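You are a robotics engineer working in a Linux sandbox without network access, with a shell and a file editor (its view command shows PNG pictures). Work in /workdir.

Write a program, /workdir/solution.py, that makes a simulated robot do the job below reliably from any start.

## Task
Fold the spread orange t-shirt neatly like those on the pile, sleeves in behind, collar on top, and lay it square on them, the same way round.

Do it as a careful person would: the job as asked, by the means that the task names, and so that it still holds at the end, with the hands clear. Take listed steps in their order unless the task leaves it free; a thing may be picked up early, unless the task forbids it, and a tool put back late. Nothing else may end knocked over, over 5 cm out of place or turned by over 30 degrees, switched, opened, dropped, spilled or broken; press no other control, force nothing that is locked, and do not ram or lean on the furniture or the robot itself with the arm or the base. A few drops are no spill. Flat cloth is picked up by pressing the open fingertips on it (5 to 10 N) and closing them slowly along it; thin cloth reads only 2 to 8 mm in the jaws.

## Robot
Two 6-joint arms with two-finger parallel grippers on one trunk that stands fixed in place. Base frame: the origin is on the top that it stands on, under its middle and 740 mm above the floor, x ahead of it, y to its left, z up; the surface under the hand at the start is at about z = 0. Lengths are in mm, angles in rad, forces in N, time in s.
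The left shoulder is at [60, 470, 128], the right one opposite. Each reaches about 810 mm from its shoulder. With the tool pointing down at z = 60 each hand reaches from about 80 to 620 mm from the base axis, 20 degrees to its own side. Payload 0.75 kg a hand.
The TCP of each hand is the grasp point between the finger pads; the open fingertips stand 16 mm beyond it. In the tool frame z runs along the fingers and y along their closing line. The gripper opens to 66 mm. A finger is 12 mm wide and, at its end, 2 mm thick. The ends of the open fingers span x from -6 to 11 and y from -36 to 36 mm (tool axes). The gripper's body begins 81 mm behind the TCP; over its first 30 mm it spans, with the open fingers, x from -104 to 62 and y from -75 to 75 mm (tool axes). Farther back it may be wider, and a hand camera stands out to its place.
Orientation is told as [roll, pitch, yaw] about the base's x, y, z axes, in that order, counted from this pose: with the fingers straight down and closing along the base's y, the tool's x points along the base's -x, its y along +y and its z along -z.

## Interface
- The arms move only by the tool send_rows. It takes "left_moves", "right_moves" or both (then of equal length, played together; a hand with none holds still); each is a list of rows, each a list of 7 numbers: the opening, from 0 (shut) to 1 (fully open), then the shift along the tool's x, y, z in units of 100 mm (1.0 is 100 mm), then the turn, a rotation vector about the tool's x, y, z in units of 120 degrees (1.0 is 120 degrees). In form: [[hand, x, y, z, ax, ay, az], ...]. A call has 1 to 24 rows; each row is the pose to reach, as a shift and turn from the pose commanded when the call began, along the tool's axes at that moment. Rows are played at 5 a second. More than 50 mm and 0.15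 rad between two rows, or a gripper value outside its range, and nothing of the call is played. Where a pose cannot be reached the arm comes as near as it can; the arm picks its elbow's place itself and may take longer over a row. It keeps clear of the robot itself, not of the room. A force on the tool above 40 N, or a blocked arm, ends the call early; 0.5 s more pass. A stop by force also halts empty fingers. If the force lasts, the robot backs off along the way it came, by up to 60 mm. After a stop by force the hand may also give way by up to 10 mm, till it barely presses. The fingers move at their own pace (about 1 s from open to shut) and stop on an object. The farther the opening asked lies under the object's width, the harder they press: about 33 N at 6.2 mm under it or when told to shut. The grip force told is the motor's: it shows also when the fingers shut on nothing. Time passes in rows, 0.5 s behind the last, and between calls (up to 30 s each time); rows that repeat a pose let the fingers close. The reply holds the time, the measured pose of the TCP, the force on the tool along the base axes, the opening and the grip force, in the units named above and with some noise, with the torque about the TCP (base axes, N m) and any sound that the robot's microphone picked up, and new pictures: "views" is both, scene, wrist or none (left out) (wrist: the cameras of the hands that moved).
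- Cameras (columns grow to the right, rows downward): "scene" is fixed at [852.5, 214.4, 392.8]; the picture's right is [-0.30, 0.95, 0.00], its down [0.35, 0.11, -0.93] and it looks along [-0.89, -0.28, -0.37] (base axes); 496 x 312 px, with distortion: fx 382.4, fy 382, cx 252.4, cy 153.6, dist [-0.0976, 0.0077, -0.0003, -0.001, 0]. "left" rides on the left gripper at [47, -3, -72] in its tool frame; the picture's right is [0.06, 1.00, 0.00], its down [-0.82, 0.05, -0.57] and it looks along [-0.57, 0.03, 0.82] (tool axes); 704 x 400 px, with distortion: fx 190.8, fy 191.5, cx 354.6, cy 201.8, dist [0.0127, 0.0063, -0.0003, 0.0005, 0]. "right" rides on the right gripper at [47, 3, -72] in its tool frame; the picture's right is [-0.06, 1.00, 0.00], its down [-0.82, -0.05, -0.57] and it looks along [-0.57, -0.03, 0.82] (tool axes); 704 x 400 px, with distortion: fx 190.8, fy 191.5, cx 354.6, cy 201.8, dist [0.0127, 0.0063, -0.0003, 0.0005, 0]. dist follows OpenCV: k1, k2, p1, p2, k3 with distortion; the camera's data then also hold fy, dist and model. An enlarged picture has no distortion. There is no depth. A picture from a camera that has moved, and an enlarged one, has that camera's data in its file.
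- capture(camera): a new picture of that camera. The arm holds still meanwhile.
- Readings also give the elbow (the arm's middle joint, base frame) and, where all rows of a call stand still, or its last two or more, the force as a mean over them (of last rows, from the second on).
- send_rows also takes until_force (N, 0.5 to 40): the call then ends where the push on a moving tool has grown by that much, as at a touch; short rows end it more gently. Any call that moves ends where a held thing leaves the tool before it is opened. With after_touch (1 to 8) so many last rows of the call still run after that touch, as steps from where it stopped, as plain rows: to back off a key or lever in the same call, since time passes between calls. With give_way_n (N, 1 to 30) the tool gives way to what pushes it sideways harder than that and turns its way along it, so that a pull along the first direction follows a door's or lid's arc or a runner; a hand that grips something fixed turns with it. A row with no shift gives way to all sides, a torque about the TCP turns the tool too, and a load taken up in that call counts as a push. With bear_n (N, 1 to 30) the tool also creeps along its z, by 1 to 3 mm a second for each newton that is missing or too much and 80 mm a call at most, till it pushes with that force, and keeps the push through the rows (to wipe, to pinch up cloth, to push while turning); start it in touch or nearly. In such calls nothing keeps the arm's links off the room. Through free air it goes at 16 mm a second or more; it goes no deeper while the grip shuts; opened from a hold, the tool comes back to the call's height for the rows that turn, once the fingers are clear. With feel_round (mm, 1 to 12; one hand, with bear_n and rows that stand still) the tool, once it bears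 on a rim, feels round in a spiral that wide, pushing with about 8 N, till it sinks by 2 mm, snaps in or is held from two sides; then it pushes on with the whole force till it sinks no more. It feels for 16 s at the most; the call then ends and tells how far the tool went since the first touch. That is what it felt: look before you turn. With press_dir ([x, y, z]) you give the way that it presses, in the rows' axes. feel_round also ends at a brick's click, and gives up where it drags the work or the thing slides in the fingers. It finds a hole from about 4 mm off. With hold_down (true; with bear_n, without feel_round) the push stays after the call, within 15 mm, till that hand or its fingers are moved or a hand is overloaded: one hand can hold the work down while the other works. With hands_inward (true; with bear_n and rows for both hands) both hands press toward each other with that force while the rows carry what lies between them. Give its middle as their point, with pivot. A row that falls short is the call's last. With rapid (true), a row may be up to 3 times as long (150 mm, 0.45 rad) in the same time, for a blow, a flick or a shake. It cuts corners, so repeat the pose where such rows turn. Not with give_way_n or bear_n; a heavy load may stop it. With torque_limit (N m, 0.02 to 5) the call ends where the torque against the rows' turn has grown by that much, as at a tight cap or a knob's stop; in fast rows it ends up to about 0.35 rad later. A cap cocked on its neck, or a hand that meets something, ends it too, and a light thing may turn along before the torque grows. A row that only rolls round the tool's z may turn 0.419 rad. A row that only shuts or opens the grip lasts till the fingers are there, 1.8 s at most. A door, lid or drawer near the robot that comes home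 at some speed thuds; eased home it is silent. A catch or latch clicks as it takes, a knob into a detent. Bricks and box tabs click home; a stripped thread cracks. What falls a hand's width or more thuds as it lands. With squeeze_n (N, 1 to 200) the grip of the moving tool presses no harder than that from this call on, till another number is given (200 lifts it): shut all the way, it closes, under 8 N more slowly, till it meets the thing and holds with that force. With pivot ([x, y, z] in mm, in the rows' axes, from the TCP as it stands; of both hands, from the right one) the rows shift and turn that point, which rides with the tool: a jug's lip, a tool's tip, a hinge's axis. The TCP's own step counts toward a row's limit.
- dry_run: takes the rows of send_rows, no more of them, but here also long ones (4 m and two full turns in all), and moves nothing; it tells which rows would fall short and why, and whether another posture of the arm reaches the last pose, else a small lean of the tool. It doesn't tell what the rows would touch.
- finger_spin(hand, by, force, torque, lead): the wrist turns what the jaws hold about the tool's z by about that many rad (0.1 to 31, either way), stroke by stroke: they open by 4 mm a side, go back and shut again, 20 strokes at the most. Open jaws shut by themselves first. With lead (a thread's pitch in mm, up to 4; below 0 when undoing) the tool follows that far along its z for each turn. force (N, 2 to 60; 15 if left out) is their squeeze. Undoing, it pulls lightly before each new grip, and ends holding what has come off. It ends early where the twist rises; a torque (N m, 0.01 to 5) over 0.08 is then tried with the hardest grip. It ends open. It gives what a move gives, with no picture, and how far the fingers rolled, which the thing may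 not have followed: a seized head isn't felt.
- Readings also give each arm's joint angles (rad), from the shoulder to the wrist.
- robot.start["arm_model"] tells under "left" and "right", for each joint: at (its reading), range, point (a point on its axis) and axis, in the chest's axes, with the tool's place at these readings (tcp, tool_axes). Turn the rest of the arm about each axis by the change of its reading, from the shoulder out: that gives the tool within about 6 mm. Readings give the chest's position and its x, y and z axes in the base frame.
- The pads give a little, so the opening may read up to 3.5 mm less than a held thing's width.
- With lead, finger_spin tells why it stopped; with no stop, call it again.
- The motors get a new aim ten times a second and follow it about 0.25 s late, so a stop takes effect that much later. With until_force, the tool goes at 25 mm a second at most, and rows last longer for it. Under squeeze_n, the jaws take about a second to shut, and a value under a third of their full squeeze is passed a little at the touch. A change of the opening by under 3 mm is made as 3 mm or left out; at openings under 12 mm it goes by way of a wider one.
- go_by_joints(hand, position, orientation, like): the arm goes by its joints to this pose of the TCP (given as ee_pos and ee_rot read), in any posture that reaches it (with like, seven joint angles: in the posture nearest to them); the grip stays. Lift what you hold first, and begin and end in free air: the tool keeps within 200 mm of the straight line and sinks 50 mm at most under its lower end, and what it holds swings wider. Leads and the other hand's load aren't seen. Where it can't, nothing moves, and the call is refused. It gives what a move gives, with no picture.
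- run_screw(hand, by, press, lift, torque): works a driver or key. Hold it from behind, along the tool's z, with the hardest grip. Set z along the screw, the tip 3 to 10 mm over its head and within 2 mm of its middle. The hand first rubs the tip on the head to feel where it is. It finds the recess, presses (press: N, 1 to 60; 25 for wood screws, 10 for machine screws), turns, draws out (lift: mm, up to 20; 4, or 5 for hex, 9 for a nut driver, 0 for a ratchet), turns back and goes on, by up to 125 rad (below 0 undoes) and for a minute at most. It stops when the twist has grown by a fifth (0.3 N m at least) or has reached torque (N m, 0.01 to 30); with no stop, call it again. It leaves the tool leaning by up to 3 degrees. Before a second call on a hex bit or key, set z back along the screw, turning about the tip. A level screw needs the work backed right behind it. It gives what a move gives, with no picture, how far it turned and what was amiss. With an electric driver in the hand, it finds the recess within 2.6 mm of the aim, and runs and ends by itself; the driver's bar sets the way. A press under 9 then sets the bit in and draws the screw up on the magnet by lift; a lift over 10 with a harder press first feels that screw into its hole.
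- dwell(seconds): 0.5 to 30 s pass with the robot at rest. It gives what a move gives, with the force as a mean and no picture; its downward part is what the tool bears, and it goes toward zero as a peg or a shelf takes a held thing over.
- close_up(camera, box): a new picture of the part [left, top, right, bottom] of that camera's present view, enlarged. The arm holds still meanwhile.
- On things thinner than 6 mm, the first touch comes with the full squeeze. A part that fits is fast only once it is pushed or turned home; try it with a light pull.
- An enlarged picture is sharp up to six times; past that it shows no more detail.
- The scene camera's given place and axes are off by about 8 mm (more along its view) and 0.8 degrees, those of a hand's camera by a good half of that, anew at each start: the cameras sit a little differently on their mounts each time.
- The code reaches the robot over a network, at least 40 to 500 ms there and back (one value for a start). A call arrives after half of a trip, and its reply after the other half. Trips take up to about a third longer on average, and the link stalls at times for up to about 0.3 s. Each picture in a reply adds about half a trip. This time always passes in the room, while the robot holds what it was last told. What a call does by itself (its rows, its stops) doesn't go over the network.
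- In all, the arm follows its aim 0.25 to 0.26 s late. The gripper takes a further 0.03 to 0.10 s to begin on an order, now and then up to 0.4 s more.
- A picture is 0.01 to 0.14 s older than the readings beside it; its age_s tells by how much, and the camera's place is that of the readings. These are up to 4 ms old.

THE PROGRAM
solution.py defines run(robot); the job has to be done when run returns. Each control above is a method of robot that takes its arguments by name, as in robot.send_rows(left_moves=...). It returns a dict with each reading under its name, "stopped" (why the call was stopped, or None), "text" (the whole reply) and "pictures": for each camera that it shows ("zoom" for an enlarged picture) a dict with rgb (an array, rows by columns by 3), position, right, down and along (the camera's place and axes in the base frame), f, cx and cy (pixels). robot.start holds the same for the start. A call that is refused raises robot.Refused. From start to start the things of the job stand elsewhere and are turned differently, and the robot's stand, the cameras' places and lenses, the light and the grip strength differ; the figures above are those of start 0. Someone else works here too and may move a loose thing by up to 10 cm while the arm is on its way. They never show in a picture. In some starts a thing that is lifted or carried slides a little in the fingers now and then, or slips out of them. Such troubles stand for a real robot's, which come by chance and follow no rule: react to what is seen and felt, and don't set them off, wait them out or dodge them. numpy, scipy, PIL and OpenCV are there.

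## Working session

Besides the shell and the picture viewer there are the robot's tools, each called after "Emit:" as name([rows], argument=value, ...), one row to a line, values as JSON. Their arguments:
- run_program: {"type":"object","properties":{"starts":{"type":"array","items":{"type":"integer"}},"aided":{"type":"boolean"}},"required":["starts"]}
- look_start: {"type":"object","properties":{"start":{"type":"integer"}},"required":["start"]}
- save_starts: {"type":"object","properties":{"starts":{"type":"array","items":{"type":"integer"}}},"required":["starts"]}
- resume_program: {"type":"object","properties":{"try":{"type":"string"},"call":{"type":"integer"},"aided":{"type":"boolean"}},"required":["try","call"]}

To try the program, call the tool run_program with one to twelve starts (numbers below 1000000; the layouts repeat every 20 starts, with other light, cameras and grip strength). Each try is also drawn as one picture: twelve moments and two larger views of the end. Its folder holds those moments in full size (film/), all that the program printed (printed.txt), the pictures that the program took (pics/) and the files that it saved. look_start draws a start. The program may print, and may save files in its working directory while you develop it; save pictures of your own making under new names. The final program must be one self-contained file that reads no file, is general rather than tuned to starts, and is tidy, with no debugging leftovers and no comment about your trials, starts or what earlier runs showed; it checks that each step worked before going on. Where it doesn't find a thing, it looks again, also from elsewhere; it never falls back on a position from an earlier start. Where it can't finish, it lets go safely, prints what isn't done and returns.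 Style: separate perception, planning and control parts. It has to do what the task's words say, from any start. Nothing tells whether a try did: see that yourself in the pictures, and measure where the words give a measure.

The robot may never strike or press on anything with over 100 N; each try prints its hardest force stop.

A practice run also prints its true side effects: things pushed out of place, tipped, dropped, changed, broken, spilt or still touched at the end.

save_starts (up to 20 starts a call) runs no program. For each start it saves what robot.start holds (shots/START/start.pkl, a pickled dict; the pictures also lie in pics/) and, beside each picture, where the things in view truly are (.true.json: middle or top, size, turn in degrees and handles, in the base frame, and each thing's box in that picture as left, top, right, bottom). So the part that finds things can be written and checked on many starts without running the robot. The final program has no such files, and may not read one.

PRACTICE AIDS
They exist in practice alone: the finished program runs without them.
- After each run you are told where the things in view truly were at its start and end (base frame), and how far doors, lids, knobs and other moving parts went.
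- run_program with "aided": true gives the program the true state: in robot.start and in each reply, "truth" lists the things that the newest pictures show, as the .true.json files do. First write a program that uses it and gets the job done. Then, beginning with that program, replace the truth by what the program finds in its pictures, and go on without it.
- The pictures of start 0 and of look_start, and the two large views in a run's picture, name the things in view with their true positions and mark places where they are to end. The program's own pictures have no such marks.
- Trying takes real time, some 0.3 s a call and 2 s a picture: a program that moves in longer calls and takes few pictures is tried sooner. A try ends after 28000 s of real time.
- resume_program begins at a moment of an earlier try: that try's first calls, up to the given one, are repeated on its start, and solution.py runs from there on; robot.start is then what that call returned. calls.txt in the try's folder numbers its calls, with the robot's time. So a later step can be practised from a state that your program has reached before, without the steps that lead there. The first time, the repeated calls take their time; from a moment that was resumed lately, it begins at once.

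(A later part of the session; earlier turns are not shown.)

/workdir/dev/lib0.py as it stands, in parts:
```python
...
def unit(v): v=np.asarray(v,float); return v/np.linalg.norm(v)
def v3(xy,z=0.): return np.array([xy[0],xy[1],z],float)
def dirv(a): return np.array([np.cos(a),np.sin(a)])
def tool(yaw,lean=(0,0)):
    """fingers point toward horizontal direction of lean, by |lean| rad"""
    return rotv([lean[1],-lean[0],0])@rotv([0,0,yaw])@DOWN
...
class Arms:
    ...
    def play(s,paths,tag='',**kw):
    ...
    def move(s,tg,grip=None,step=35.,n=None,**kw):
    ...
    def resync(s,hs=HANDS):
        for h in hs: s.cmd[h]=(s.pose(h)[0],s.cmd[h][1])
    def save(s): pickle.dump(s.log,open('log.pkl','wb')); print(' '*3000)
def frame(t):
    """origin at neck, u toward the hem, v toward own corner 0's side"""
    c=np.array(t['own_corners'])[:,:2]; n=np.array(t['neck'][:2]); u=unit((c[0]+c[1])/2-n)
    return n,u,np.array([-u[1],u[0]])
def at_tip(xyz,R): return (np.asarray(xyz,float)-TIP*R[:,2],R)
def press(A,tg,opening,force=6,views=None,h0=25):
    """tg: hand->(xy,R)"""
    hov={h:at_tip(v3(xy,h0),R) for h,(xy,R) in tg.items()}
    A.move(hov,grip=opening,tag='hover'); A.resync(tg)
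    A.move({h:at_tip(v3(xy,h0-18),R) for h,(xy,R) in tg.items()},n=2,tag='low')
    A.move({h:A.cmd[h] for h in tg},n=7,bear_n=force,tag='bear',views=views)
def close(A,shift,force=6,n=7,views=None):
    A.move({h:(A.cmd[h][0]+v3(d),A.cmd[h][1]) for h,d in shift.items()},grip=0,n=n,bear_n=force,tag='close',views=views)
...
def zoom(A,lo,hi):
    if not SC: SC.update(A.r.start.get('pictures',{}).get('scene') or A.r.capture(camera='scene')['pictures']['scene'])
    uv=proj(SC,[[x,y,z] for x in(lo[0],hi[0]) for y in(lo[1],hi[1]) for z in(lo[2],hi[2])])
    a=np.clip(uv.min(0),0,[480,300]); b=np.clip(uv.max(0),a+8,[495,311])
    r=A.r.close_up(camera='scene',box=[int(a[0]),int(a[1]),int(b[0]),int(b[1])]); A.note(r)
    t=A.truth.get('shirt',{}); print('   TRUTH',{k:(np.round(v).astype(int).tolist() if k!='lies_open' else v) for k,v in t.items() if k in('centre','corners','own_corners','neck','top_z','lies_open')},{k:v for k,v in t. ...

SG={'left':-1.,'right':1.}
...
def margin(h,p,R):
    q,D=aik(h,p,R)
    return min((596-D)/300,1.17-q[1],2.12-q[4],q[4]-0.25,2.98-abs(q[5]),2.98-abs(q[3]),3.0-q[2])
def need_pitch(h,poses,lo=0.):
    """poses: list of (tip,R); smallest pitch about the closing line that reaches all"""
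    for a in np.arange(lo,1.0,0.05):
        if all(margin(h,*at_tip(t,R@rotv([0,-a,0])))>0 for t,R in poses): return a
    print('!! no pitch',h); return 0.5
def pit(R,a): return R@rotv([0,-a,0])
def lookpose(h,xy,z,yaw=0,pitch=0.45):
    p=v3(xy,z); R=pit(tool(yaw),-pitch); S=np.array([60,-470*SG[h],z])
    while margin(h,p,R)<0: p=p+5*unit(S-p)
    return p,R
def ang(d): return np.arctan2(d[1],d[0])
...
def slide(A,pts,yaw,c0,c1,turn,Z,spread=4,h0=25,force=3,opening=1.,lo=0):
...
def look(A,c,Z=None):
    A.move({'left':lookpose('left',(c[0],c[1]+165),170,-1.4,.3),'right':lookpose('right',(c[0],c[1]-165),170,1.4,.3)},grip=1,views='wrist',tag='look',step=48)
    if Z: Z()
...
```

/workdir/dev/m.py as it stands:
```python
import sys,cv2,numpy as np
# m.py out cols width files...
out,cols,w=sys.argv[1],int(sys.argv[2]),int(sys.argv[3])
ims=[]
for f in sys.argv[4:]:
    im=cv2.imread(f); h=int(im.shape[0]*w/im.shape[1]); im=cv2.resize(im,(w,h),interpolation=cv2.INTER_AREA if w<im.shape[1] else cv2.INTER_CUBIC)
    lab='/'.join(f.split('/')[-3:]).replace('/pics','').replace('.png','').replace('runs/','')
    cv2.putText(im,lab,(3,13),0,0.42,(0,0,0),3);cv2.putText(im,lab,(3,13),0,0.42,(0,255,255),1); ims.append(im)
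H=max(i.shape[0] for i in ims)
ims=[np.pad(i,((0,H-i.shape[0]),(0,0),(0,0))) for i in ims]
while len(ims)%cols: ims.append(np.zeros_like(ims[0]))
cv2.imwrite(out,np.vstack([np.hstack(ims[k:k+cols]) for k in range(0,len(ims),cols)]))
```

```bash
cd /workdir; R=runs/008_start4; grep -v -e TRUTH $R/printed.txt | cut -c1-150; python3 dev/m.py dev/v.png 4 400 $(ls $R/pics/*.png | tail -16)
```

```text
  53.3          l cmd [320. 220. 170.] err [-5.8  0.1  2.2] [-0.024 -0.004 -0.002] F [-1.7, 1.7, -1.3] gap 30.1  real 2.3
  57.0 over     r cmd [ 262. -179.   75.] err [-0.7  1.5  3.8] [ 0.005 -0.009  0.009] F [1.9, 1.5, -0.9] gap 39.1  real 3.2
  58.0 hover    r cmd [ 262. -179.   45.] err [-1.7  1.8 10.7] [ 0.018 -0.012  0.003] F [1.2, -0.8, 1.0] gap 39.1  real 1.0
  59.2 low      r cmd [ 262. -179.   29.] err [ 1.1  3.3 -0.7] [ 0.016 -0.012  0.002] F [0.1, 0.6, 1.6] gap 39.1  real 0.9
  61.1 bear     r cmd [ 262. -179.   29.] err [ 1.6  3.2 -4.1] [ 0.017 -0.01  -0.003] F [-0.49, -1.66, 3.63] gap 38.7  real 2.0
[ 2.639e+02 -1.761e+02  2.000e-01]
  63.3 in       r cmd [ 262. -134.   29.] err [  3.  -39.4  -3.8] [ 0.019 -0.007 -0.016] F [0.7, 1.1, 0.6] gap 39.1 stopped in row 4 (right hand): the
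   >> stops so far: 1, the hardest at 40 N
   >> stopped in row 4 (right hand): the force on the tool passed its limit at 40 N (the readings are from after the stop); the commanded pose is now 
[ 265.2 -173.8    0.3]
  65.8 close    r cmd [ 262. -147.   15.] err [  4.3 -38.   -2. ] [ 0.016 -0.009 -0.019] F [0.0, 0.4, 1.6] gap 0.0  real 3.0
   >> stops so far: 1, the hardest at 40 N
[ 266.6 -172.8    2.2]
  67.9 lift     r cmd [ 262. -142.   75.] err [  1.4 -42.  -10.5] [ 0.007  0.011 -0.021] F [1.3, -0.6, -1.7] gap 0.0  real 2.1
   >> stops so far: 1, the hardest at 40 N
  69.7 down     r cmd [ 262. -167.   40.] err [  5.3 -38.2  -4.2] [ 0.018 -0.014 -0.014] F [0.0, 0.1, 1.7] gap 0.0  real 1.2
   >> stops so far: 1, the hardest at 40 N
  71.1 open     r cmd [ 262. -167.   40.] err [  4.5 -38.5  -4.4] [ 0.019 -0.01  -0.016] F [0.43, 0.51, 1.08] gap 25.9  real 1.0
   >> stops so far: 1, the hardest at 40 N
  72.2 away     r cmd [ 262. -207.   65.] err [  3.2 -38.4  -8.3] [ 0.018  0.002 -0.019] F [1.7, 1.9, -1.8] gap 25.9  real 0.9
   >> stops so far: 1, the hardest at 40 N
  74.2 over     r cmd [ 262. -169.   73.] err [-1.9 -2.6  2.3] [ 0.021 -0.001 -0.021] F [-0.5, -1.6, -0.6] gap 39.6  real 1.4
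   >> stops so far: 1, the hardest at 40 N
  75.2 hover    r cmd [ 262. -169.   43.] err [0.9 0.7 5.2] [ 0.023 -0.005 -0.016] F [0.2, -0.8, 1.7] gap 39.6  real 1.0
   >> stops so far: 1, the hardest at 40 N
  76.3 low      r cmd [ 262. -169.   27.] err [-0.4  0.5  1.6] [ 0.02  -0.009 -0.016] F [0.5, 0.5, 0.7] gap 39.6  real 0.7
   >> stops so far: 1, the hardest at 40 N
  78.3 bear     r cmd [ 262. -169.   27.] err [-0.4  0.6 -4.2] [ 0.02  -0.007 -0.018] F [0.39, 0.12, 1.19] gap 39.6  real 3.5
   >> stops so far: 1, the hardest at 40 N
[ 261.6 -178.9   -0.4]
  80.1 in       r cmd [ 262. -124.   27.] err [ -0.1 -39.4  -5.4] [ 0.016  0.005 -0.036] F [-0.8, -0.1, -0.3] gap 39.6 stopped in row 4 (right hand): 
   >> stops so far: 2, the hardest at 40 N
   >> stopped in row 4 (right hand): the force on the tool passed its limit at 40 N (the readings are from after the stop); the commanded pose is now 
[ 261.4 -174.    -1.6]
  82.6 close    r cmd [ 262. -142.   18.] err [ -2.1 -37.   -6.2] [ 0.016  0.007 -0.03 ] F [1.5, 3.1, -0.1] gap 0.0  real 9.6
   >> stops so far: 2, the hardest at 40 N
[ 260.  -171.8   -2.1]
  84.7 lift     r cmd [ 262. -137.   78.] err [ -2.2 -42.9 -12.5] [ 0.007  0.012 -0.039] F [-0.6, 0.0, -1.8] gap 0.0  real 2.6
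   >> stops so far: 2, the hardest at 40 N
  86.5 down     r cmd [ 262. -162.   43.] err [  0.  -37.7  -1.2] [ 0.023 -0.003 -0.033] F [0.7, -0.9, 0.8] gap 0.0  real 1.6
   >> stops so far: 2, the hardest at 40 N
  87.9 open     r cmd [ 262. -162.   43.] err [ -0.2 -38.2  -1.8] [ 0.021 -0.002 -0.031] F [0.18, 0.03, 1.31] gap 25.9  real 1.2
   >> stops so far: 2, the hardest at 40 N
  89.0 away     r cmd [ 262. -202.   68.] err [ -1.7 -38.6  -7.7] [ 0.016  0.002 -0.038] F [2.0, 1.3, -1.5] gap 25.9  real 0.8
   >> stops so far: 2, the hardest at 40 N
                                                                                                                                                      
```

View /workdir/dev/v.png

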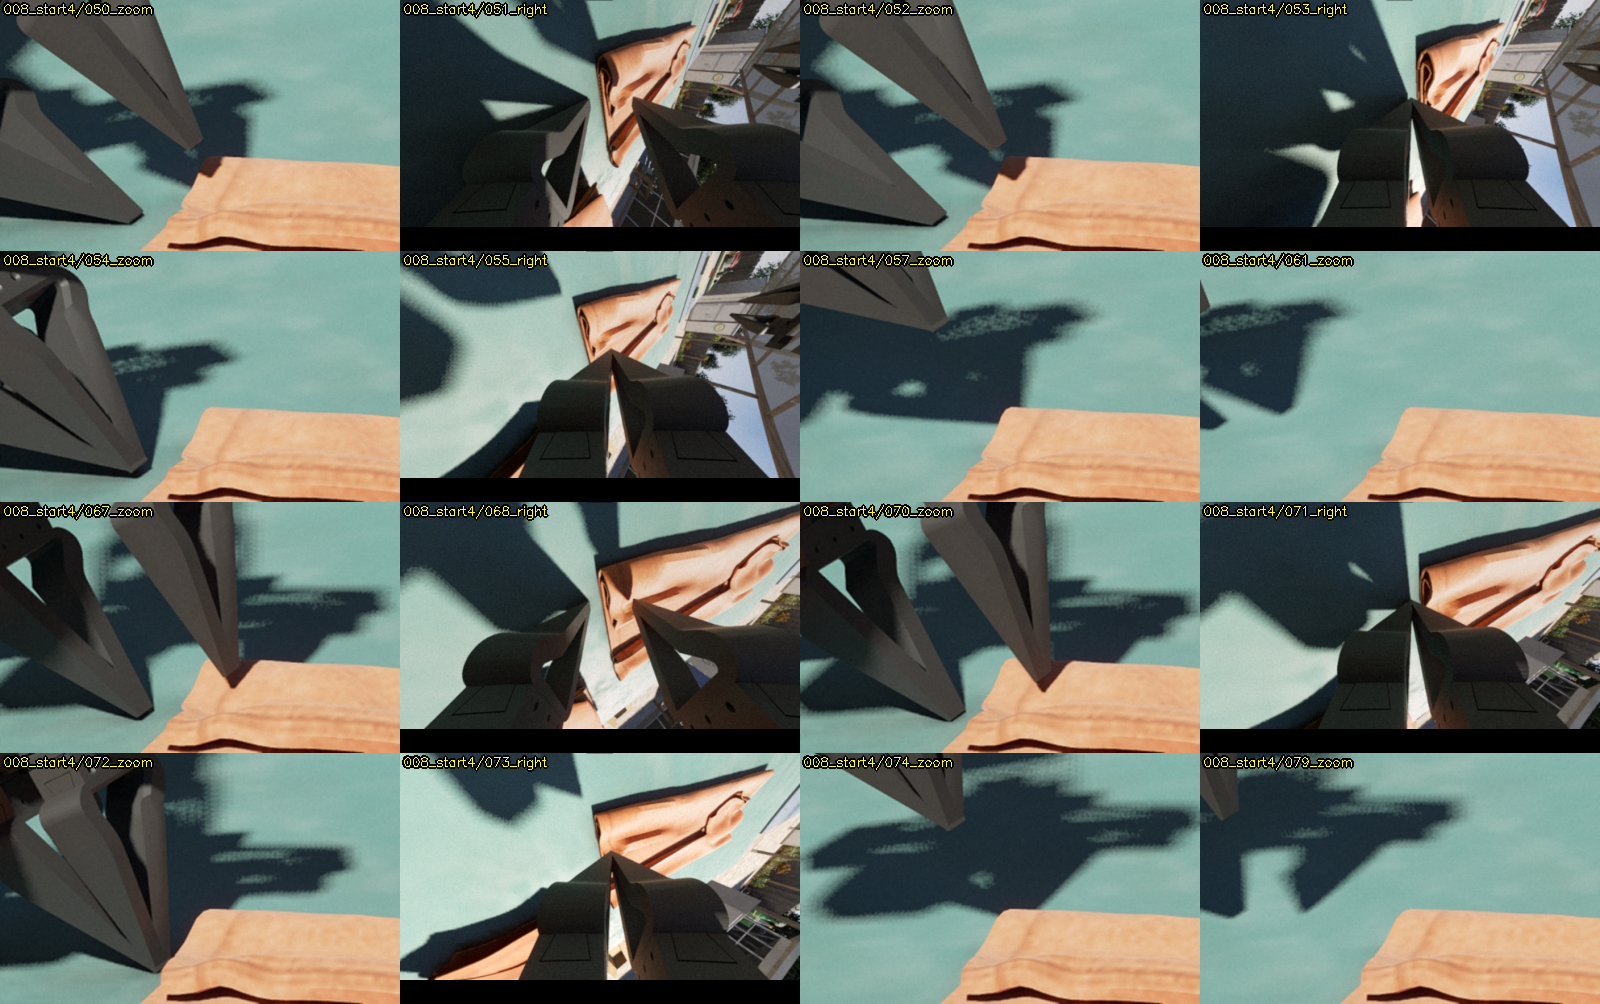

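```bash
cd /workdir && cat >> dev/lib0.py <<'E'
def fold2(A,G,out,Z,lean=0.7,lean0=0.,zend=18,k=0.7,lo=0,h0=25,N=12,gap=0.45,force=5,keep=1.,wipe=0,spread=0,lp=1.):
    """G: hand->(inner finger xy, outward closing dir, opening, radius)"""
    yaw={}; pt={}; mid=sum(g[0] for g in G.values())/len(G); side=np.array([-out[1],out[0]])
    def pose(h,f,p0):
        g,d,o,r=G[h]; th=np.pi*f; xy=p0-out*r*(1-np.cos(th))+side*np.sign((g-mid)@side)*spread*min(1,4*f); z=k*r*np.sin(th)+zend*f
        return v3(xy,z),tool(yaw[h],out*lean*min(1,f*lp)-d*lean0*(1-f))
    for h,(g,d,o,r) in G.items():
        e=np.array([-d[1],d[0]]); e=e*np.sign(e@(g-[60,-470*SG[h]])); yaw[h]=ang(e)
        ps=[pose(h,f,g) for f in np.linspace(0,1,9)]
        pt[h]=need_pitch(h,ps+[(v3(g+33*o*d,z),ps[0][1]) for z in(-8,60)]+[(ps[-1][0]-50*ps[-1][1][:,2]+[0,0,20],ps[-1][1])],lo)
    print('pitch',pt)
    R={h:pit(pose(h,0,G[h][0])[1],pt[h]) for h in G}
    for h in G: A.g[h]=G[h][2]
    A.move({h:at_tip(v3(g+33*o*d,60),R[h]) for h,(g,d,o,r) in G.items()},tag='over',step=48)
    press(A,{h:(g+33*o*d,R[h]) for h,(g,d,o,r) in G.items()},None,force=force,views='wrist',h0=h0)
    close(A,{h:-d*33*o*keep for h,(g,d,o,r) in G.items()},force=force,n=6); Z()
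    A.resync(G)
    p0={h:(A.pose(h)[0]+TIP*R[h][:,2])[:2] for h in G}
    for a,b in((0,.5),(.5,1)):
        A.play({h:[(*at_tip(pose(h,f,p0[h])[0],pit(pose(h,f,p0[h])[1],pt[h])),0.) for f in np.linspace(a,b,N//2+1)[1:]] for h in G},tag='fold')
        if a==0: Z()
    P={}
    for h in G:
        p,R=A.cmd[h]; w=-v3(out)*wipe
        P[h]=[(p,R,gap)]*3+[(p+w*f,R,gap) for f in((.5,1) if wipe else ())]+[(p+w+((wipe-50)*R[:,2]+[0,0,20+wipe])*f,R,gap) for f in(.33,.67,1)]
    A.play(P,tag='away')
def transfer(A,E,u,Z,Z2,depth=45,lean0=0.15,opening=1.,keep=1.,force=8):
    h='right'; pile=A.truth['pile']; pc=np.array(pile['centre'][:2]); pu=dirv(np.radians(pile['yaw']-90))
    yaw=ang(u)+np.pi/2; g=E-depth*u; R=tool(yaw,-u*lean0); w=33*opening
    pt=need_pitch(h,[(v3(g+w*u,z),R) for z in(-5,80)]); R=pit(R,pt); print('pitch',pt)
    A.move({h:at_tip(v3(g+w*u,80),R),'left':lookpose('left',(300,260),170,-1.4,.1)},grip=opening,tag='over',step=48)
    press(A,{h:(g+w*u,R)},opening,force=force,views='wrist',h0=42)
    close(A,{h:-u*w*keep},force=force,n=7,views='wrist'); Z(); A.resync([h])
    A.move({h:at_tip(v3(g+[-10,-15],110),tool(yaw))},step=25,tag='lift'); Z()
    S=pc-190*pu
    A.move({h:at_tip(v3(g*.3+S*.7,262),tool(yaw-0.8))},step=30,tag='lift2')
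    y1=ang(pu)-np.pi/2
    A.move({h:at_tip(v3(S,262),tool(y1))},tag='spin'); Z2()
    A.move({h:at_tip(v3(S+40*pu,215),tool(y1))},tag='dip',step=25)
    A.move({h:at_tip(v3(pc-70*pu,195),tool(y1))},tag='sweep',step=25); Z2()
    A.move({h:at_tip(v3(pc+80*pu,64),tool(y1,-0.4*pu))},tag='lay',step=20,views='wrist'); Z2()
    A.move({h:A.cmd[h]},grip=0.7,tag='open',n=2)
    A.move({h:at_tip(v3(pc+100*pu,130),tool(y1,-0.2*pu))},tag='away',step=25)
    A.move({h:lookpose(h,pc-40*pu,190,0,0.4)},grip=1,tag='look',views='wrist'); Z2()
def layout(A):
    C=[(374,69),(364,116),(356,129),(341,117),(351,167),(352,139),(390,55),(333,154),(385,120),(331,111),(332,112),(345,103),(365,117),(332,110),(367,160),(353,155),(352,106),(362,118),(374,144),(363,143)]
    return int(np.argmin(np.linalg.norm(np.array(C)-A.truth['shirt']['centre'][:2],axis=1)))
E
cat > dev/e8.py <<'E'
def run(robot):
    A=Arms(robot)
    var={4:0,11:1,14:2,17:3,18:4}[layout(A)]
    Z=lambda: zoom(A,(150,-160,0),(480,280,40)); N=lambda:0
    n,u,v=frame(A.truth['shirt']); a0=ang(u)
    slide(A,{'left':n+130*u+120*v,'right':n+280*u-120*v},{'left':a0,'right':a0+np.pi/2},n+220*u,np.array([320,55.]),-np.pi/2-a0,Z)
    n,u,v=frame(A.truth['shirt'])
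    kw=[dict(lean=0.95,zend=28,lp=1.2),dict(lean=0.7,zend=18,wipe=30),dict(lean=0.95,zend=28,lp=1.2,wipe=30),dict(lean=0.95,zend=28,lp=1.2,wipe=30),dict(lean=0.4,zend=18,wipe=40)][var]
    o,dp=((0.65,33),(0.65,33),(0.65,33),(0.48,24),(0.48,24))[var]
    for side in(-1,1):
        out=side*v; c=np.array(A.truth['shirt']['own_corners'])[:,:2]; hem,tip=(c[0],c[3]) if side>0 else (c[1],c[2])
        fold2(A,{'left':(tip+14*u-(dp+7)*out,out,o,252-dp-7-107),'right':(hem-35*u-dp*out,out,o,166-dp-99)},out,N,**kw)
        look(A,(320,55),Z)
    n,u,v=frame(A.truth['shirt']); a0=ang(u)
    Z=lambda: zoom(A,(150,-130,0),(560,130,100))
    slide(A,{'left':n+70*u+40*v,'right':n+350*u-55*v},{'left':a0,'right':a0+np.pi/2},n+220*u,np.array([350,0.]),-a0+0.04,Z,h0=40,opening=0.8,lo=0.3)
    c=np.array(A.truth['shirt']['corners'])[:,:2]; c=c[np.argsort(-c[:,0])][:2]; c=c[np.argsort(-c[:,1])]; hem=c.mean(0)
    n=np.array(A.truth['shirt']['neck'][:2]); u=unit(hem-n); v=np.array([-u[1],u[0]]); L=np.linalg.norm(hem-n)/2
    if np.linalg.norm(c[0]-c[1])>250: c=np.array([hem+93*v,hem-93*v])
    G={}
    for h,p,s in(('left',c[0],1),('right',c[1],-1)):
        dg=unit(u+s*v)
        G[h]=[(p-54*u-22*s*v,u,0.7,L-54),(p-35*u-18*s*v,u,0.7,L-35),(p-42*dg,dg,0.75,L-30),(p-18*u-32*s*v,s*v,0.65,L-18),(p-35*u-12*s*v,u,0.7,L-35)][var]
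    kw=[dict(lo=.5),dict(lo=.45,lean0=.15,keep=0),dict(lo=.45,lean0=.12,keep=.7),dict(lean0=.3,lo=0.0,lean=.4),dict(lo=.4,lean0=.08,keep=.5)][var]
    fold2(A,G,u,Z,zend=32,h0=32,N=16,k=0.65,force=8,spread=5,**kw)
    look(A,(250,0),Z)
    c=np.array(A.truth['shirt']['corners'])[:,:2]; c=c[np.argsort(-c[:,0])]; E=c[:2].mean(0); u=unit(E-c[2:].mean(0))
    if E[0]>450: E=E-217*u
    transfer(A,E,u,lambda: zoom(A,(130,-100,0),(360,100,130)),lambda: zoom(A,(230,-400,0),(560,-200,240)),**[dict(),dict(keep=0),dict(depth=35,opening=.8),dict(depth=72,lean0=0,keep=0),dict(lean0=.3,depth=40)][var])
    A.save()
E
cat dev/lib0.py dev/e8.py > solution.py; for i in 4 11 14 17 18; do python3 dev/mock.py $i | grep -e '!!' -e pitch | sed 's/np.float64//g' | cut -c1-100 | head -12; echo; done
```

```text
pitch {'left': (0.0), 'right': (0.25)}
pitch {'left': (0.05), 'right': (0.0)}
pitch {'left': (0.0), 'right': (0.0)}
pitch {'left': (0.3), 'right': (0.3)}
pitch {'left': (0.5), 'right': (0.5)}
pitch 0.0

pitch {'left': (0.0), 'right': (0.1)}
pitch {'left': (0.0), 'right': (0.0)}
pitch {'left': (0.0), 'right': (0.0)}
pitch {'left': (0.3), 'right': (0.3)}
!! no pitch right
pitch {'left': (0.55), 'right': 0.5}
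!!UNREACH over right [540. -70.  82.] 608.2 [ 0.56  1.15  0.2   0.44  1.64 -0.96]
!!UNREACH hover right [558. -74.  46.] 614.6 [ 0.52  1.23  0.2   0.51  1.6  -1.01]
!!UNREACH low right [558. -74.  37.] 613.3 [ 0.52  1.24  0.2   0.51  1.58 -1.02]
!!UNREACH bear right [558. -74.  28.] 612.2 [ 0.52  1.25  0.2   0.51  1.57 -1.02]
!!UNREACH close right [558. -74.  28.] 612.2 [ 0.52  1.25  0.2   0.51  1.57 -1.02]
pitch 0.0

pitch {'left': (0.0), 'right': (0.30000000000000004)}
pitch {'left': (0.05), 'right': (0.0)}
pitch {'left': (0.0), 'right': (0.0)}
pitch {'left': (0.3), 'right': (0.3)}
pitch {'left': (0.45), 'right': (0.45)}
pitch 0.0

pitch {'left': (0.0), 'right': (0.1)}
pitch {'left': (0.05), 'right': (0.0)}
!!UNREACH away left [386. 174.  99.] 572.2 [ 0.53  0.89  0.87  0.58  2.16 -0.89]
pitch {'left': (0.05), 'right': (0.0)}
pitch {'left': (0.3), 'right': (0.3)}
pitch {'left': (0.0), 'right': (0.1)}
pitch 0.0

pitch {'left': (0.0), 'right': (0.35000000000000003)}
pitch {'left': (0.0), 'right': (0.0)}
pitch {'left': (0.05), 'right': (0.0)}
pitch {'left': (0.3), 'right': (0.3)}
pitch {'left': (0.45), 'right': (0.6)}
pitch 0.1
```

```bash
cd /workdir && python3 - <<'E'
s=open('dev/lib0.py').read()
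s=s.replace("print('!! no pitch',h); return 0.5","print('!! no pitch',h); return max(np.arange(lo,.85,.05),key=lambda a:min(margin(h,*at_tip(t,pit(R,a))) for t,R in poses))")
s=s.replace("spread=0,lp=1.):","spread=0,lp=1.,dec=1):").replace("-d*lean0*(1-f))","-d*lean0*(1-dec*f))")
open('dev/lib0.py','w').write(s)
s=open('dev/e8.py').read()
s=s.replace("np.array([350,0.]),-a0+0.04","np.array([342,0.]),-a0+0.02").replace("dict(lean0=.3,lo=0.0,lean=.4)","dict(lean0=.3,lo=0.0,lean=.8,dec=0)")
open('dev/e8.py','w').write(s)
E
cat dev/lib0.py dev/e8.py > solution.py; for i in 11 17 18; do python3 dev/mock.py $i | grep -e '!!' | cut -c1-100 | head -12; echo; done
```

```text
!!UNREACH away left [386. 174.  99.] 572.2 [ 0.53  0.89  0.87  0.58  2.16 -0.89]
```

Emit:
run_program(starts=[4,11,14,17,18], aided=true)

```text
start 4: the program ran to its end; ended at 122 s after 66 calls; force stops 0; side effects: none; picture: runs/009_start4/film.png
truly, at the start (base frame, mm): orange t-shirt middle [351.0, 167.0, 2.0], its own corners (two of the hem, then the upper outer ends) [[605.0, 296.0, 2.0], [554.0, -33.0, 2.0], [198.0, -65.0, 3.0], [277.0, 434.0, 3.0]], the middle of its top edge [151.0, 198.0, 2.0], 100% lying open; folded orange t-shirt middle [437.0, -297.0, 31.0], turned 91.0 degrees; folded orange t-shirt middle [439.0, -300.0, 10.0], turned 89.0 degrees
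truly, at the end (base frame, mm): orange t-shirt middle [437.0, -290.0, 57.0], its own corners (two of the hem, then the upper outer ends) [[311.0, -361.0, 54.0], [317.0, -228.0, 53.0], [419.0, -318.0, 66.0], [426.0, -271.0, 46.0]], the middle of its top edge [337.0, -286.0, 43.0], 26% lying open; folded orange t-shirt middle [437.0, -297.0, 31.0], turned 91.0 degrees; folded orange t-shirt middle [439.0, -300.0, 10.0], turned 89.0 degrees

start 11: the program ran to its end; ended at 108 s after 66 calls; force stops 0; side effects: none; picture: runs/009_start11/film.png
truly, at the start (base frame, mm): orange t-shirt middle [345.0, 103.0, 2.0], its own corners (two of the hem, then the upper outer ends) [[572.0, 276.0, 2.0], [581.0, -57.0, 2.0], [237.0, -153.0, 3.0], [223.0, 352.0, 3.0]], the middle of its top edge [142.0, 97.0, 2.0], 100% lying open; folded orange t-shirt middle [437.0, -297.0, 31.0], turned 91.0 degrees; folded orange t-shirt middle [439.0, -300.0, 10.0], turned 89.0 degrees
truly, at the end (base frame, mm): orange t-shirt middle [330.0, -263.0, 32.0], its own corners (two of the hem, then the upper outer ends) [[517.0, -234.0, 54.0], [250.0, -186.0, 11.0], [293.0, -219.0, 22.0], [284.0, -249.0, 21.0]], the middle of its top edge [276.0, -137.0, 2.0], 35% lying open; folded orange t-shirt middle [455.0, -295.0, 31.0], turned 91.0 degrees; folded orange t-shirt middle [455.0, -299.0, 10.0], turned 89.0 degrees

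start 14: the program ran to its end; ended at 110 s after 66 calls; force stops 0; side effects: none; picture: runs/009_start14/film.png
truly, at the start (base frame, mm): orange t-shirt middle [367.0, 160.0, 2.0], its own corners (two of the hem, then the upper outer ends) [[615.0, 300.0, 2.0], [579.0, -31.0, 2.0], [225.0, -79.0, 3.0], [281.0, 423.0, 3.0]], the middle of its top edge [165.0, 182.0, 2.0], 100% lying open; folded orange t-shirt middle [437.0, -297.0, 31.0], turned 91.0 degrees; folded orange t-shirt middle [439.0, -300.0, 10.0], turned 89.0 degrees
truly, at the end (base frame, mm): orange t-shirt middle [427.0, -296.0, 58.0], its own corners (two of the hem, then the upper outer ends) [[314.0, -385.0, 2.0], [313.0, -222.0, 38.0], [420.0, -332.0, 58.0], [418.0, -263.0, 68.0]], the middle of its top edge [324.0, -317.0, 42.0], 27% lying open; folded orange t-shirt middle [437.0, -297.0, 31.0], turned 91.0 degrees; folded orange t-shirt middle [439.0, -300.0, 10.0], turned 89.0 degrees

start 17: the program ran to its end; ended at 123 s after 66 calls; force stops 0; side effects: none; picture: runs/009_start17/film.png
truly, at the start (base frame, mm): orange t-shirt middle [362.0, 118.0, 2.0], its own corners (two of the hem, then the upper outer ends) [[609.0, 259.0, 2.0], [575.0, -72.0, 2.0], [222.0, -122.0, 3.0], [274.0, 380.0, 3.0]], the middle of its top edge [160.0, 138.0, 2.0], 100% lying open; folded orange t-shirt middle [437.0, -297.0, 31.0], turned 91.0 degrees; folded orange t-shirt middle [439.0, -300.0, 10.0], turned 89.0 degrees
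truly, at the end (base frame, mm): orange t-shirt middle [487.0, -297.0, 55.0], its own corners (two of the hem, then the upper outer ends) [[364.0, -318.0, 54.0], [358.0, -253.0, 49.0], [485.0, -340.0, 55.0], [497.0, -271.0, 53.0]], the middle of its top edge [389.0, -298.0, 81.0], 26% lying open; folded orange t-shirt middle [437.0, -297.0, 31.0], turned 91.0 degrees; folded orange t-shirt middle [439.0, -300.0, 10.0], turned 89.0 degrees

start 18: the program ran to its end; ended at 130 s after 66 calls; force stops 0; side effects: none; picture: runs/009_start18/film.png
truly, at the start (base frame, mm): orange t-shirt middle [374.0, 144.0, 2.0], its own corners (two of the hem, then the upper outer ends) [[609.0, 306.0, 2.0], [602.0, -27.0, 2.0], [254.0, -106.0, 3.0], [264.0, 399.0, 3.0]], the middle of its top edge [171.0, 148.0, 2.0], 100% lying open; folded orange t-shirt middle [437.0, -297.0, 31.0], turned 91.0 degrees; folded orange t-shirt middle [439.0, -300.0, 10.0], turned 89.0 degrees
truly, at the end (base frame, mm): orange t-shirt middle [418.0, -302.0, 59.0], its own corners (two of the hem, then the upper outer ends) [[328.0, -389.0, 38.0], [310.0, -233.0, 22.0], [394.0, -305.0, 62.0], [418.0, -279.0, 46.0]], the middle of its top edge [315.0, -312.0, 44.0], 28% lying open; folded orange t-shirt middle [437.0, -297.0, 31.0], turned 91.0 degrees; folded orange t-shirt middle [439.0, -300.0, 10.0], turned 89.0 degrees
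```

```bash
cd /workdir; for s in 4 11 14 17 18; do echo "== $s"; grep -e close -e '>>' -e '!!' runs/009_start$s/printed.txt | sed 's/cmd.*gap/gap/; s/ real.*//' | cut -c1-120 | tr '\n' ';'; echo; done; python3 dev/m.py dev/v.png 4 400 $(for s in 4 11 14 17 18; do ls runs/009_start$s/pics/*zoom.png | sed -n '4,7p'; done); python3 dev/m.py dev/v2.png 5 330 $(for s in 4 11 14 17 18; do ls runs/009_start$s/pics/*zoom.png | sed -n '8,11p;13p'; done)
```

```text
== 4
  22.6 close    l gap 4.5 ;  22.6 close    r gap 2.4 ;  40.9 close    l gap 3.3 ;  40.9 close    r gap 4.5 ;  73.7 close    l gap 8.2 ;  73.7 close    r gap 7.9 ;  97.5 close    r gap 8.7 ;
== 11
  20.6 close    l gap 3.3 ;  20.6 close    r gap 3.0 ;!! no pitch right;  36.8 close    l gap 4.0 ;  36.8 close    r gap 3.0 ;!!UNREACH fold right [431. -69.  27.] 393.5 [0.71 0.48 1.92 2.06 0.36 3.05];   >> right hand out of reach, approached as far as the arm can: row 6 (row 6: joint 6 at its end (1 is at the shoulder);!!UNREACH away right [431. -69.  27.] 393.5 [0.71 0.48 1.92 2.06 0.36 3.05];   >> right hand out of reach, approached as far as the arm can: row 4 (row 4: joint 6 at its end (1 is at the shoulder);!! no pitch left;!!UNREACH over left [499.  19.  74.] 605.0 [ 0.64  1.13  0.3   0.53  1.55 -0.97];   >> left hand out of reach, approached as far as the arm can: row 14 (row 14: the arm is stretched; short by 13.0 mm a;!!UNREACH hover left [523.  18.  45.] 630.4 [ 0.61  1.24  0.2   0.56  1.62 -1.11];!!UNREACH low left [516.  22.  41.] 622.0 [ 0.61  1.24  0.2   0.56  1.61 -1.11];   >> left hand out of reach, approached as far as the arm can: row 2 (row 2: joint 2 at its end (1 is at the shoulder);;!!UNREACH bear left [523.  18.  27.] 628.2 [ 0.61  1.27  0.2   0.56  1.59 -1.12];!!UNREACH close left [523.  18.  27.]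 628.2 [ 0.61  1.27  0.2   0.56  1.59 -1.12];  69.5 close    l gap 0.0 ;  69.5 close    r gap 2.6 ;   >> left hand out of reach, approached as far as the arm can: row 6 (row 6: joint 2 at its end (1 is at the shoulder);;!!UNREACH fold left [507.   3.  36.] 617.2 [ 0.65  1.25  0.2   0.54  1.55 -1.11];!!UNREACH fold left [212.  79.  97.] 306.1 [ 1.24 -0.03  2.28 -0.53  0.17 -0.24];  88.1 close    r gap 3.0 ;
== 14
  20.6 close    l gap 3.0 ;  20.6 close    r gap 3.0 ;  37.5 close    l gap 3.0 ;  37.5 close    r gap 5.9 ;  66.4 close    l gap 5.2 ;  66.4 close    r gap 3.3 ;   >> left hand out of reach, approached as far as the arm can: row 8 (row 8: the arm would meet the robot's body; short;  88.8 close    r gap 7.0 ;
== 17
  22.0 close    l gap 2.4 ;  22.0 close    r gap 2.0 ;  40.4 close    l gap 1.6 ;  40.4 close    r gap 4.0 ;  73.5 close    l gap 7.2 ;  73.5 close    r gap 6.8 ;   >> left hand out of reach, approached as far as the arm can: row 5 (row 5: joint 2 at its end (1 is at the shoulder);;   >> right hand out of reach, approached as far as the arm can: row 6 (row 6: the arm would meet the robot's body; shor;  94.9 close    r gap 10.0 ;
== 18
  24.2 close    l gap 2.2 ;  24.2 close    r gap 2.7 ;  43.6 close    l gap 3.2 ;  43.6 close    r gap 0.0 ;  78.2 close    l gap 2.9 ;  78.2 close    r gap 4.9 ;  99.5 close    r gap 3.6 ;
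```

View /workdir/dev/v.png

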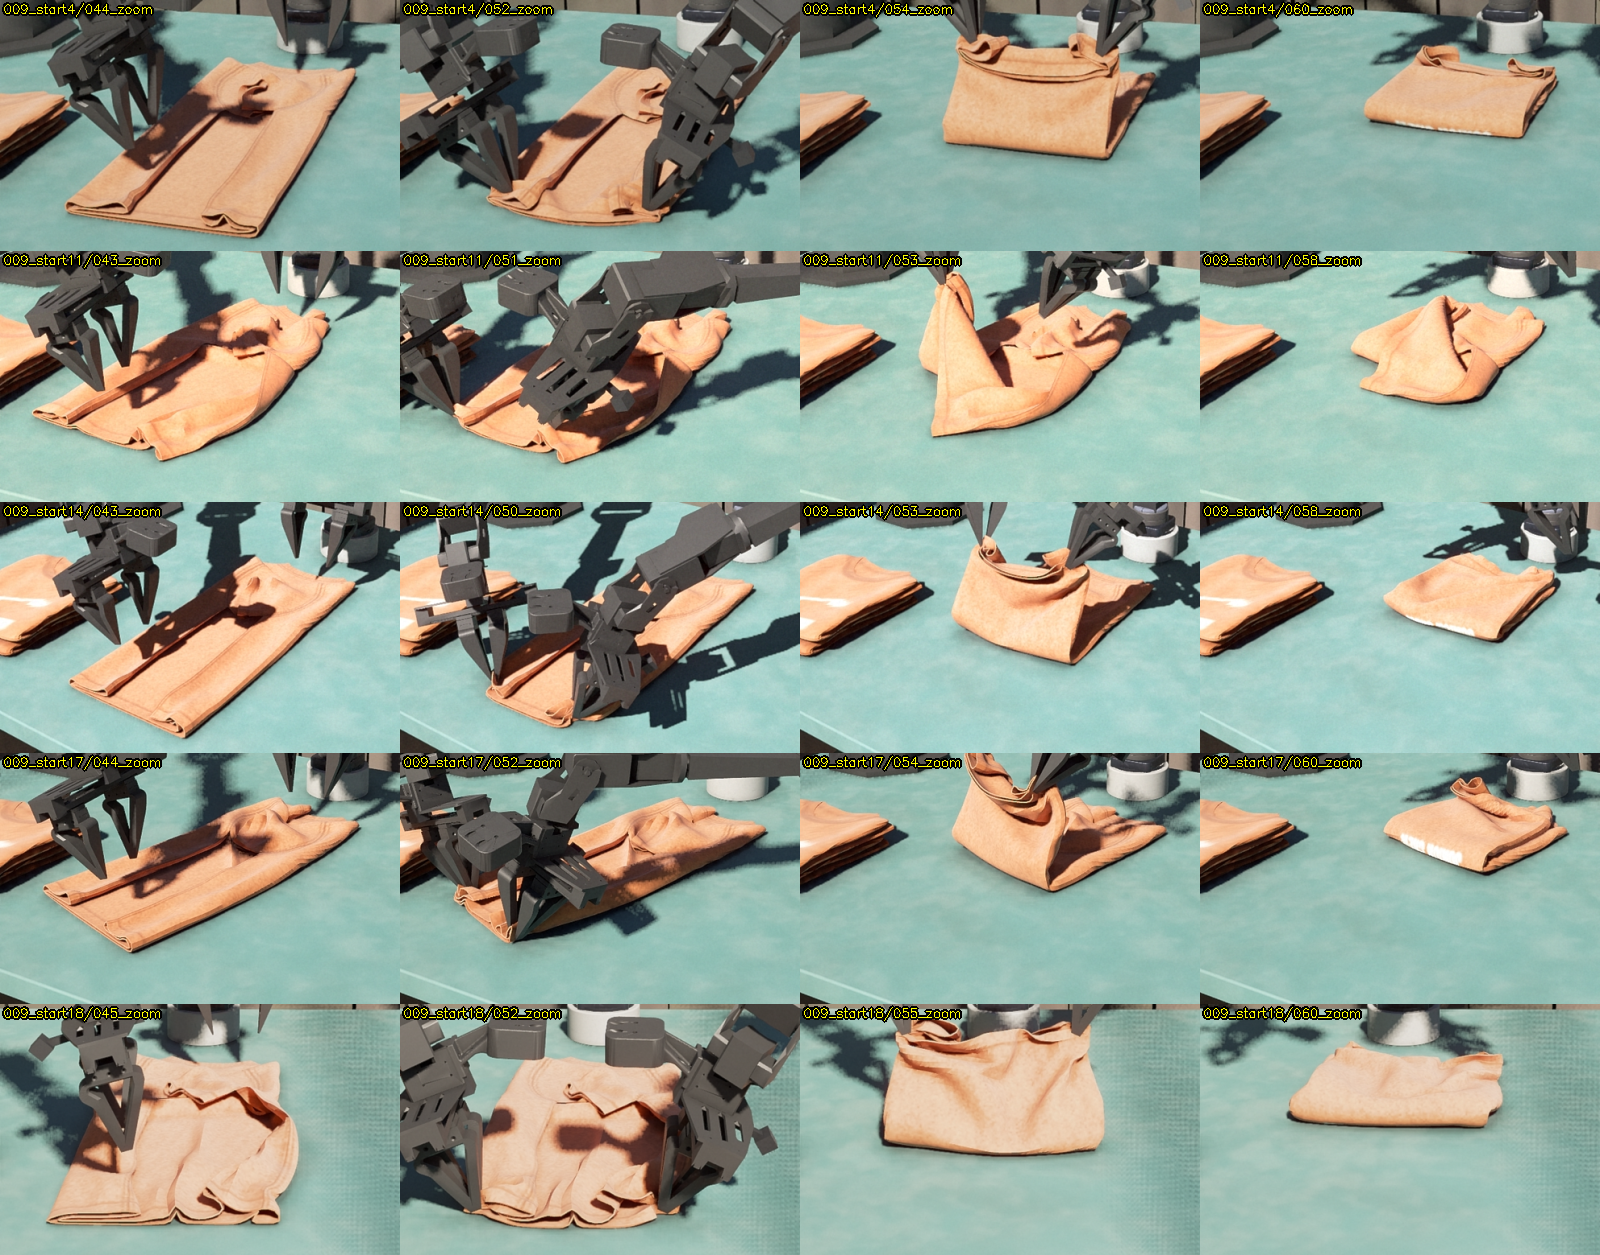

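View /workdir/dev/v2.png

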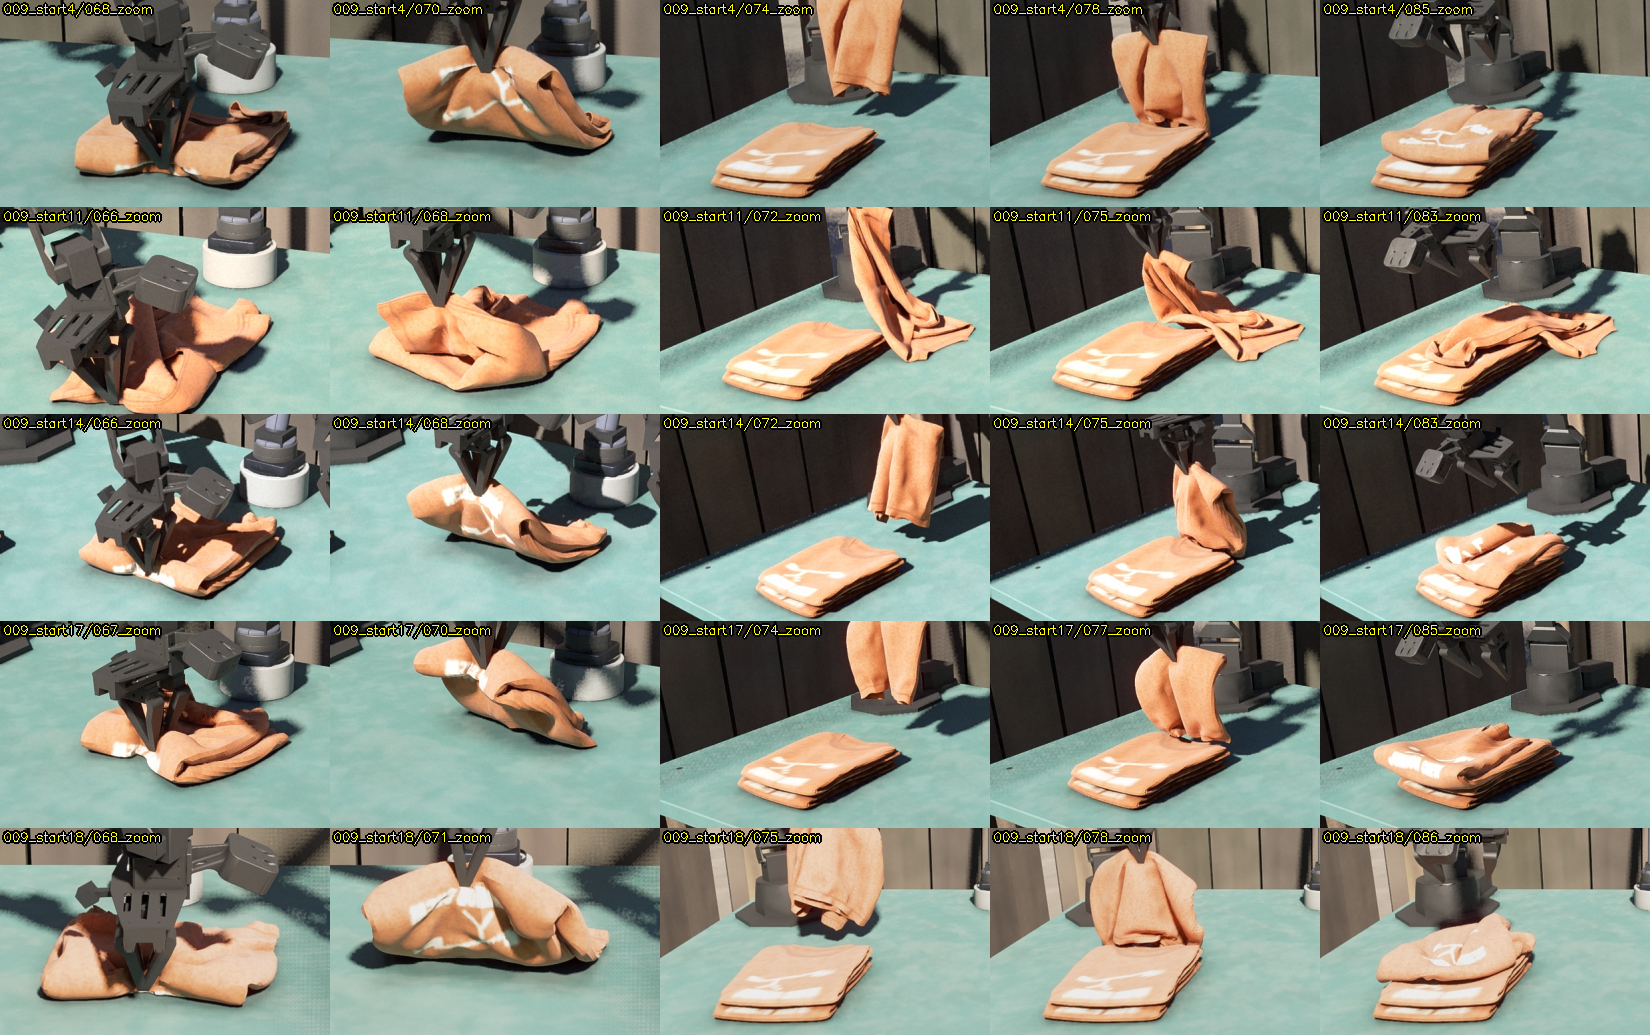

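```bash
cd /workdir; for s in 4 14 17; do grep TRUTH runs/009_start$s/printed.txt | sed -n '3p;4p;7p;13p' | cut -c1-250; echo; done; P=runs/009_start4/pics; ls $P | grep png | tail -14 | tr '\n' ' '; python3 - <<'E'
import cv2,glob,numpy as np
ims=[]
for s in(4,14,17):
    f=sorted(glob.glob(f'/workdir/runs/009_start{s}/pics/*right.png'))[-1]
    ims.append(cv2.resize(cv2.imread(f)[110:350,240:480],(520,520),interpolation=cv2.INTER_CUBIC))
z=[cv2.resize(cv2.imread(f),(520,327)) for f in [sorted(glob.glob(f'/workdir/runs/009_start4/pics/*zoom.png'))[k] for k in(6,11,12)]]
w=[cv2.resize(cv2.imread(f),(520,295)) for f in sorted(glob.glob(f'/workdir/runs/009_start4/pics/*right.png'))[-4:-1]]
cv2.imwrite('/workdir/dev/v.png',np.vstack([np.hstack(ims),np.hstack(z),np.hstack(w)]))
E
```

```text
   TRUTH {'centre': [318, 67, 7], 'corners': [[412, 256, 9], [229, 262, 5], [223, -163, 13], [414, -158, 13]], 'top_z': 27, 'own_corners': [[360, -160, 18], [276, -157, 15], [357, 175, 15], [306, 179, 27]], 'lies_open': 0.55, 'neck': [322, 267, 2]} {
   TRUTH {'centre': [320, -5, 6], 'corners': [[132, 94, 8], [122, -88, 5], [544, -110, 2], [552, 80, 13]], 'top_z': 26, 'own_corners': [[549, 26, 17], [544, -53, 17], [211, 37, 14], [207, -17, 26]], 'lies_open': 0.55, 'neck': [119, 4, 2]} {}
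   TRUTH {'centre': [239, -1, 12], 'corners': [[146, 97, 5], [140, -94, 7], [329, -98, 20], [332, 91, 4]], 'top_z': 48, 'own_corners': [[171, 44, 40], [126, -48, 25], [222, 38, 12], [214, -19, 22]], 'lies_open': 0.27, 'neck': [132, 6, 2]} {}
   TRUTH {'centre': [437, -290, 57], 'corners': [[521, -194, 55], [318, -212, 53], [312, -368, 45], [518, -378, 67]], 'top_z': 79, 'own_corners': [[311, -361, 54], [317, -228, 53], [419, -318, 66], [426, -271, 46]], 'lies_open': 0.26, 'neck': [337, -

   TRUTH {'centre': [319, 67, 7], 'corners': [[403, 267, 3], [219, 255, 6], [236, -165, 2], [422, -157, 2]], 'top_z': 29, 'own_corners': [[368, -157, 14], [292, -158, 17], [344, 179, 15], [296, 169, 29]], 'lies_open': 0.55, 'neck': [320, 268, 2]} {}
   TRUTH {'centre': [318, -11, 6], 'corners': [[548, 85, 4], [118, 75, 5], [130, -108, 6], [548, -104, 2]], 'top_z': 32, 'own_corners': [[546, 31, 8], [545, -43, 18], [204, 16, 13], [212, -47, 28]], 'lies_open': 0.55, 'neck': [116, -7, 2]} {}
   TRUTH {'centre': [227, -11, 12], 'corners': [[313, 88, 15], [97, 57, 15], [135, -108, 4], [320, -105, 27]], 'top_z': 41, 'own_corners': [[94, 32, 8], [124, -43, 7], [210, 17, 12], [209, -50, 19]], 'lies_open': 0.28, 'neck': [123, -6, 2]} {}
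   TRUTH {'centre': [427, -296, 58], 'corners': [[504, -205, 44], [313, -222, 38], [307, -388, 11], [490, -385, 69]], 'top_z': 102, 'own_corners': [[314, -385, 2], [313, -222, 38], [420, -332, 58], [418, -263, 68]], 'lies_open': 0.27, 'neck': [324, -

   TRUTH {'centre': [316, 66, 7], 'corners': [[405, 260, 7], [222, 259, 5], [231, -164, 2], [418, -156, 13]], 'top_z': 32, 'own_corners': [[365, -155, 17], [283, -154, 15], [350, 171, 12], [288, 167, 15]], 'lies_open': 0.55, 'neck': [314, 266, 2]} {}
   TRUTH {'centre': [304, -17, 8], 'corners': [[132, 96, 7], [101, -54, 10], [486, -166, 2], [546, 15, 13]], 'top_z': 34, 'own_corners': [[527, -34, 17], [504, -110, 18], [215, 37, 12], [205, -23, 18]], 'lies_open': 0.52, 'neck': [121, 6, 2]} {}
   TRUTH {'centre': [210, -1, 13], 'corners': [[145, 114, 6], [104, -80, 13], [273, -111, 10], [320, 72, 13]], 'top_z': 53, 'own_corners': [[100, 37, 2], [123, -38, 53], [218, 42, 10], [204, -20, 14]], 'lies_open': 0.27, 'neck': [119, 30, 2]} {}
   TRUTH {'centre': [487, -297, 55], 'corners': [[571, -203, 76], [362, -211, 45], [386, -373, 51], [573, -389, 69]], 'top_z': 85, 'own_corners': [[364, -318, 54], [358, -253, 49], [485, -340, 55], [497, -271, 53]], 'lies_open': 0.26, 'neck': [389, -

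054_zoom.png 059_left.png 059_right.png 060_zoom.png 065_right.png 066_right.png 068_zoom.png 070_zoom.png 074_zoom.png 078_zoom.png 079_right.png 080_zoom.png 084_right.png 085_zoom.png 
```

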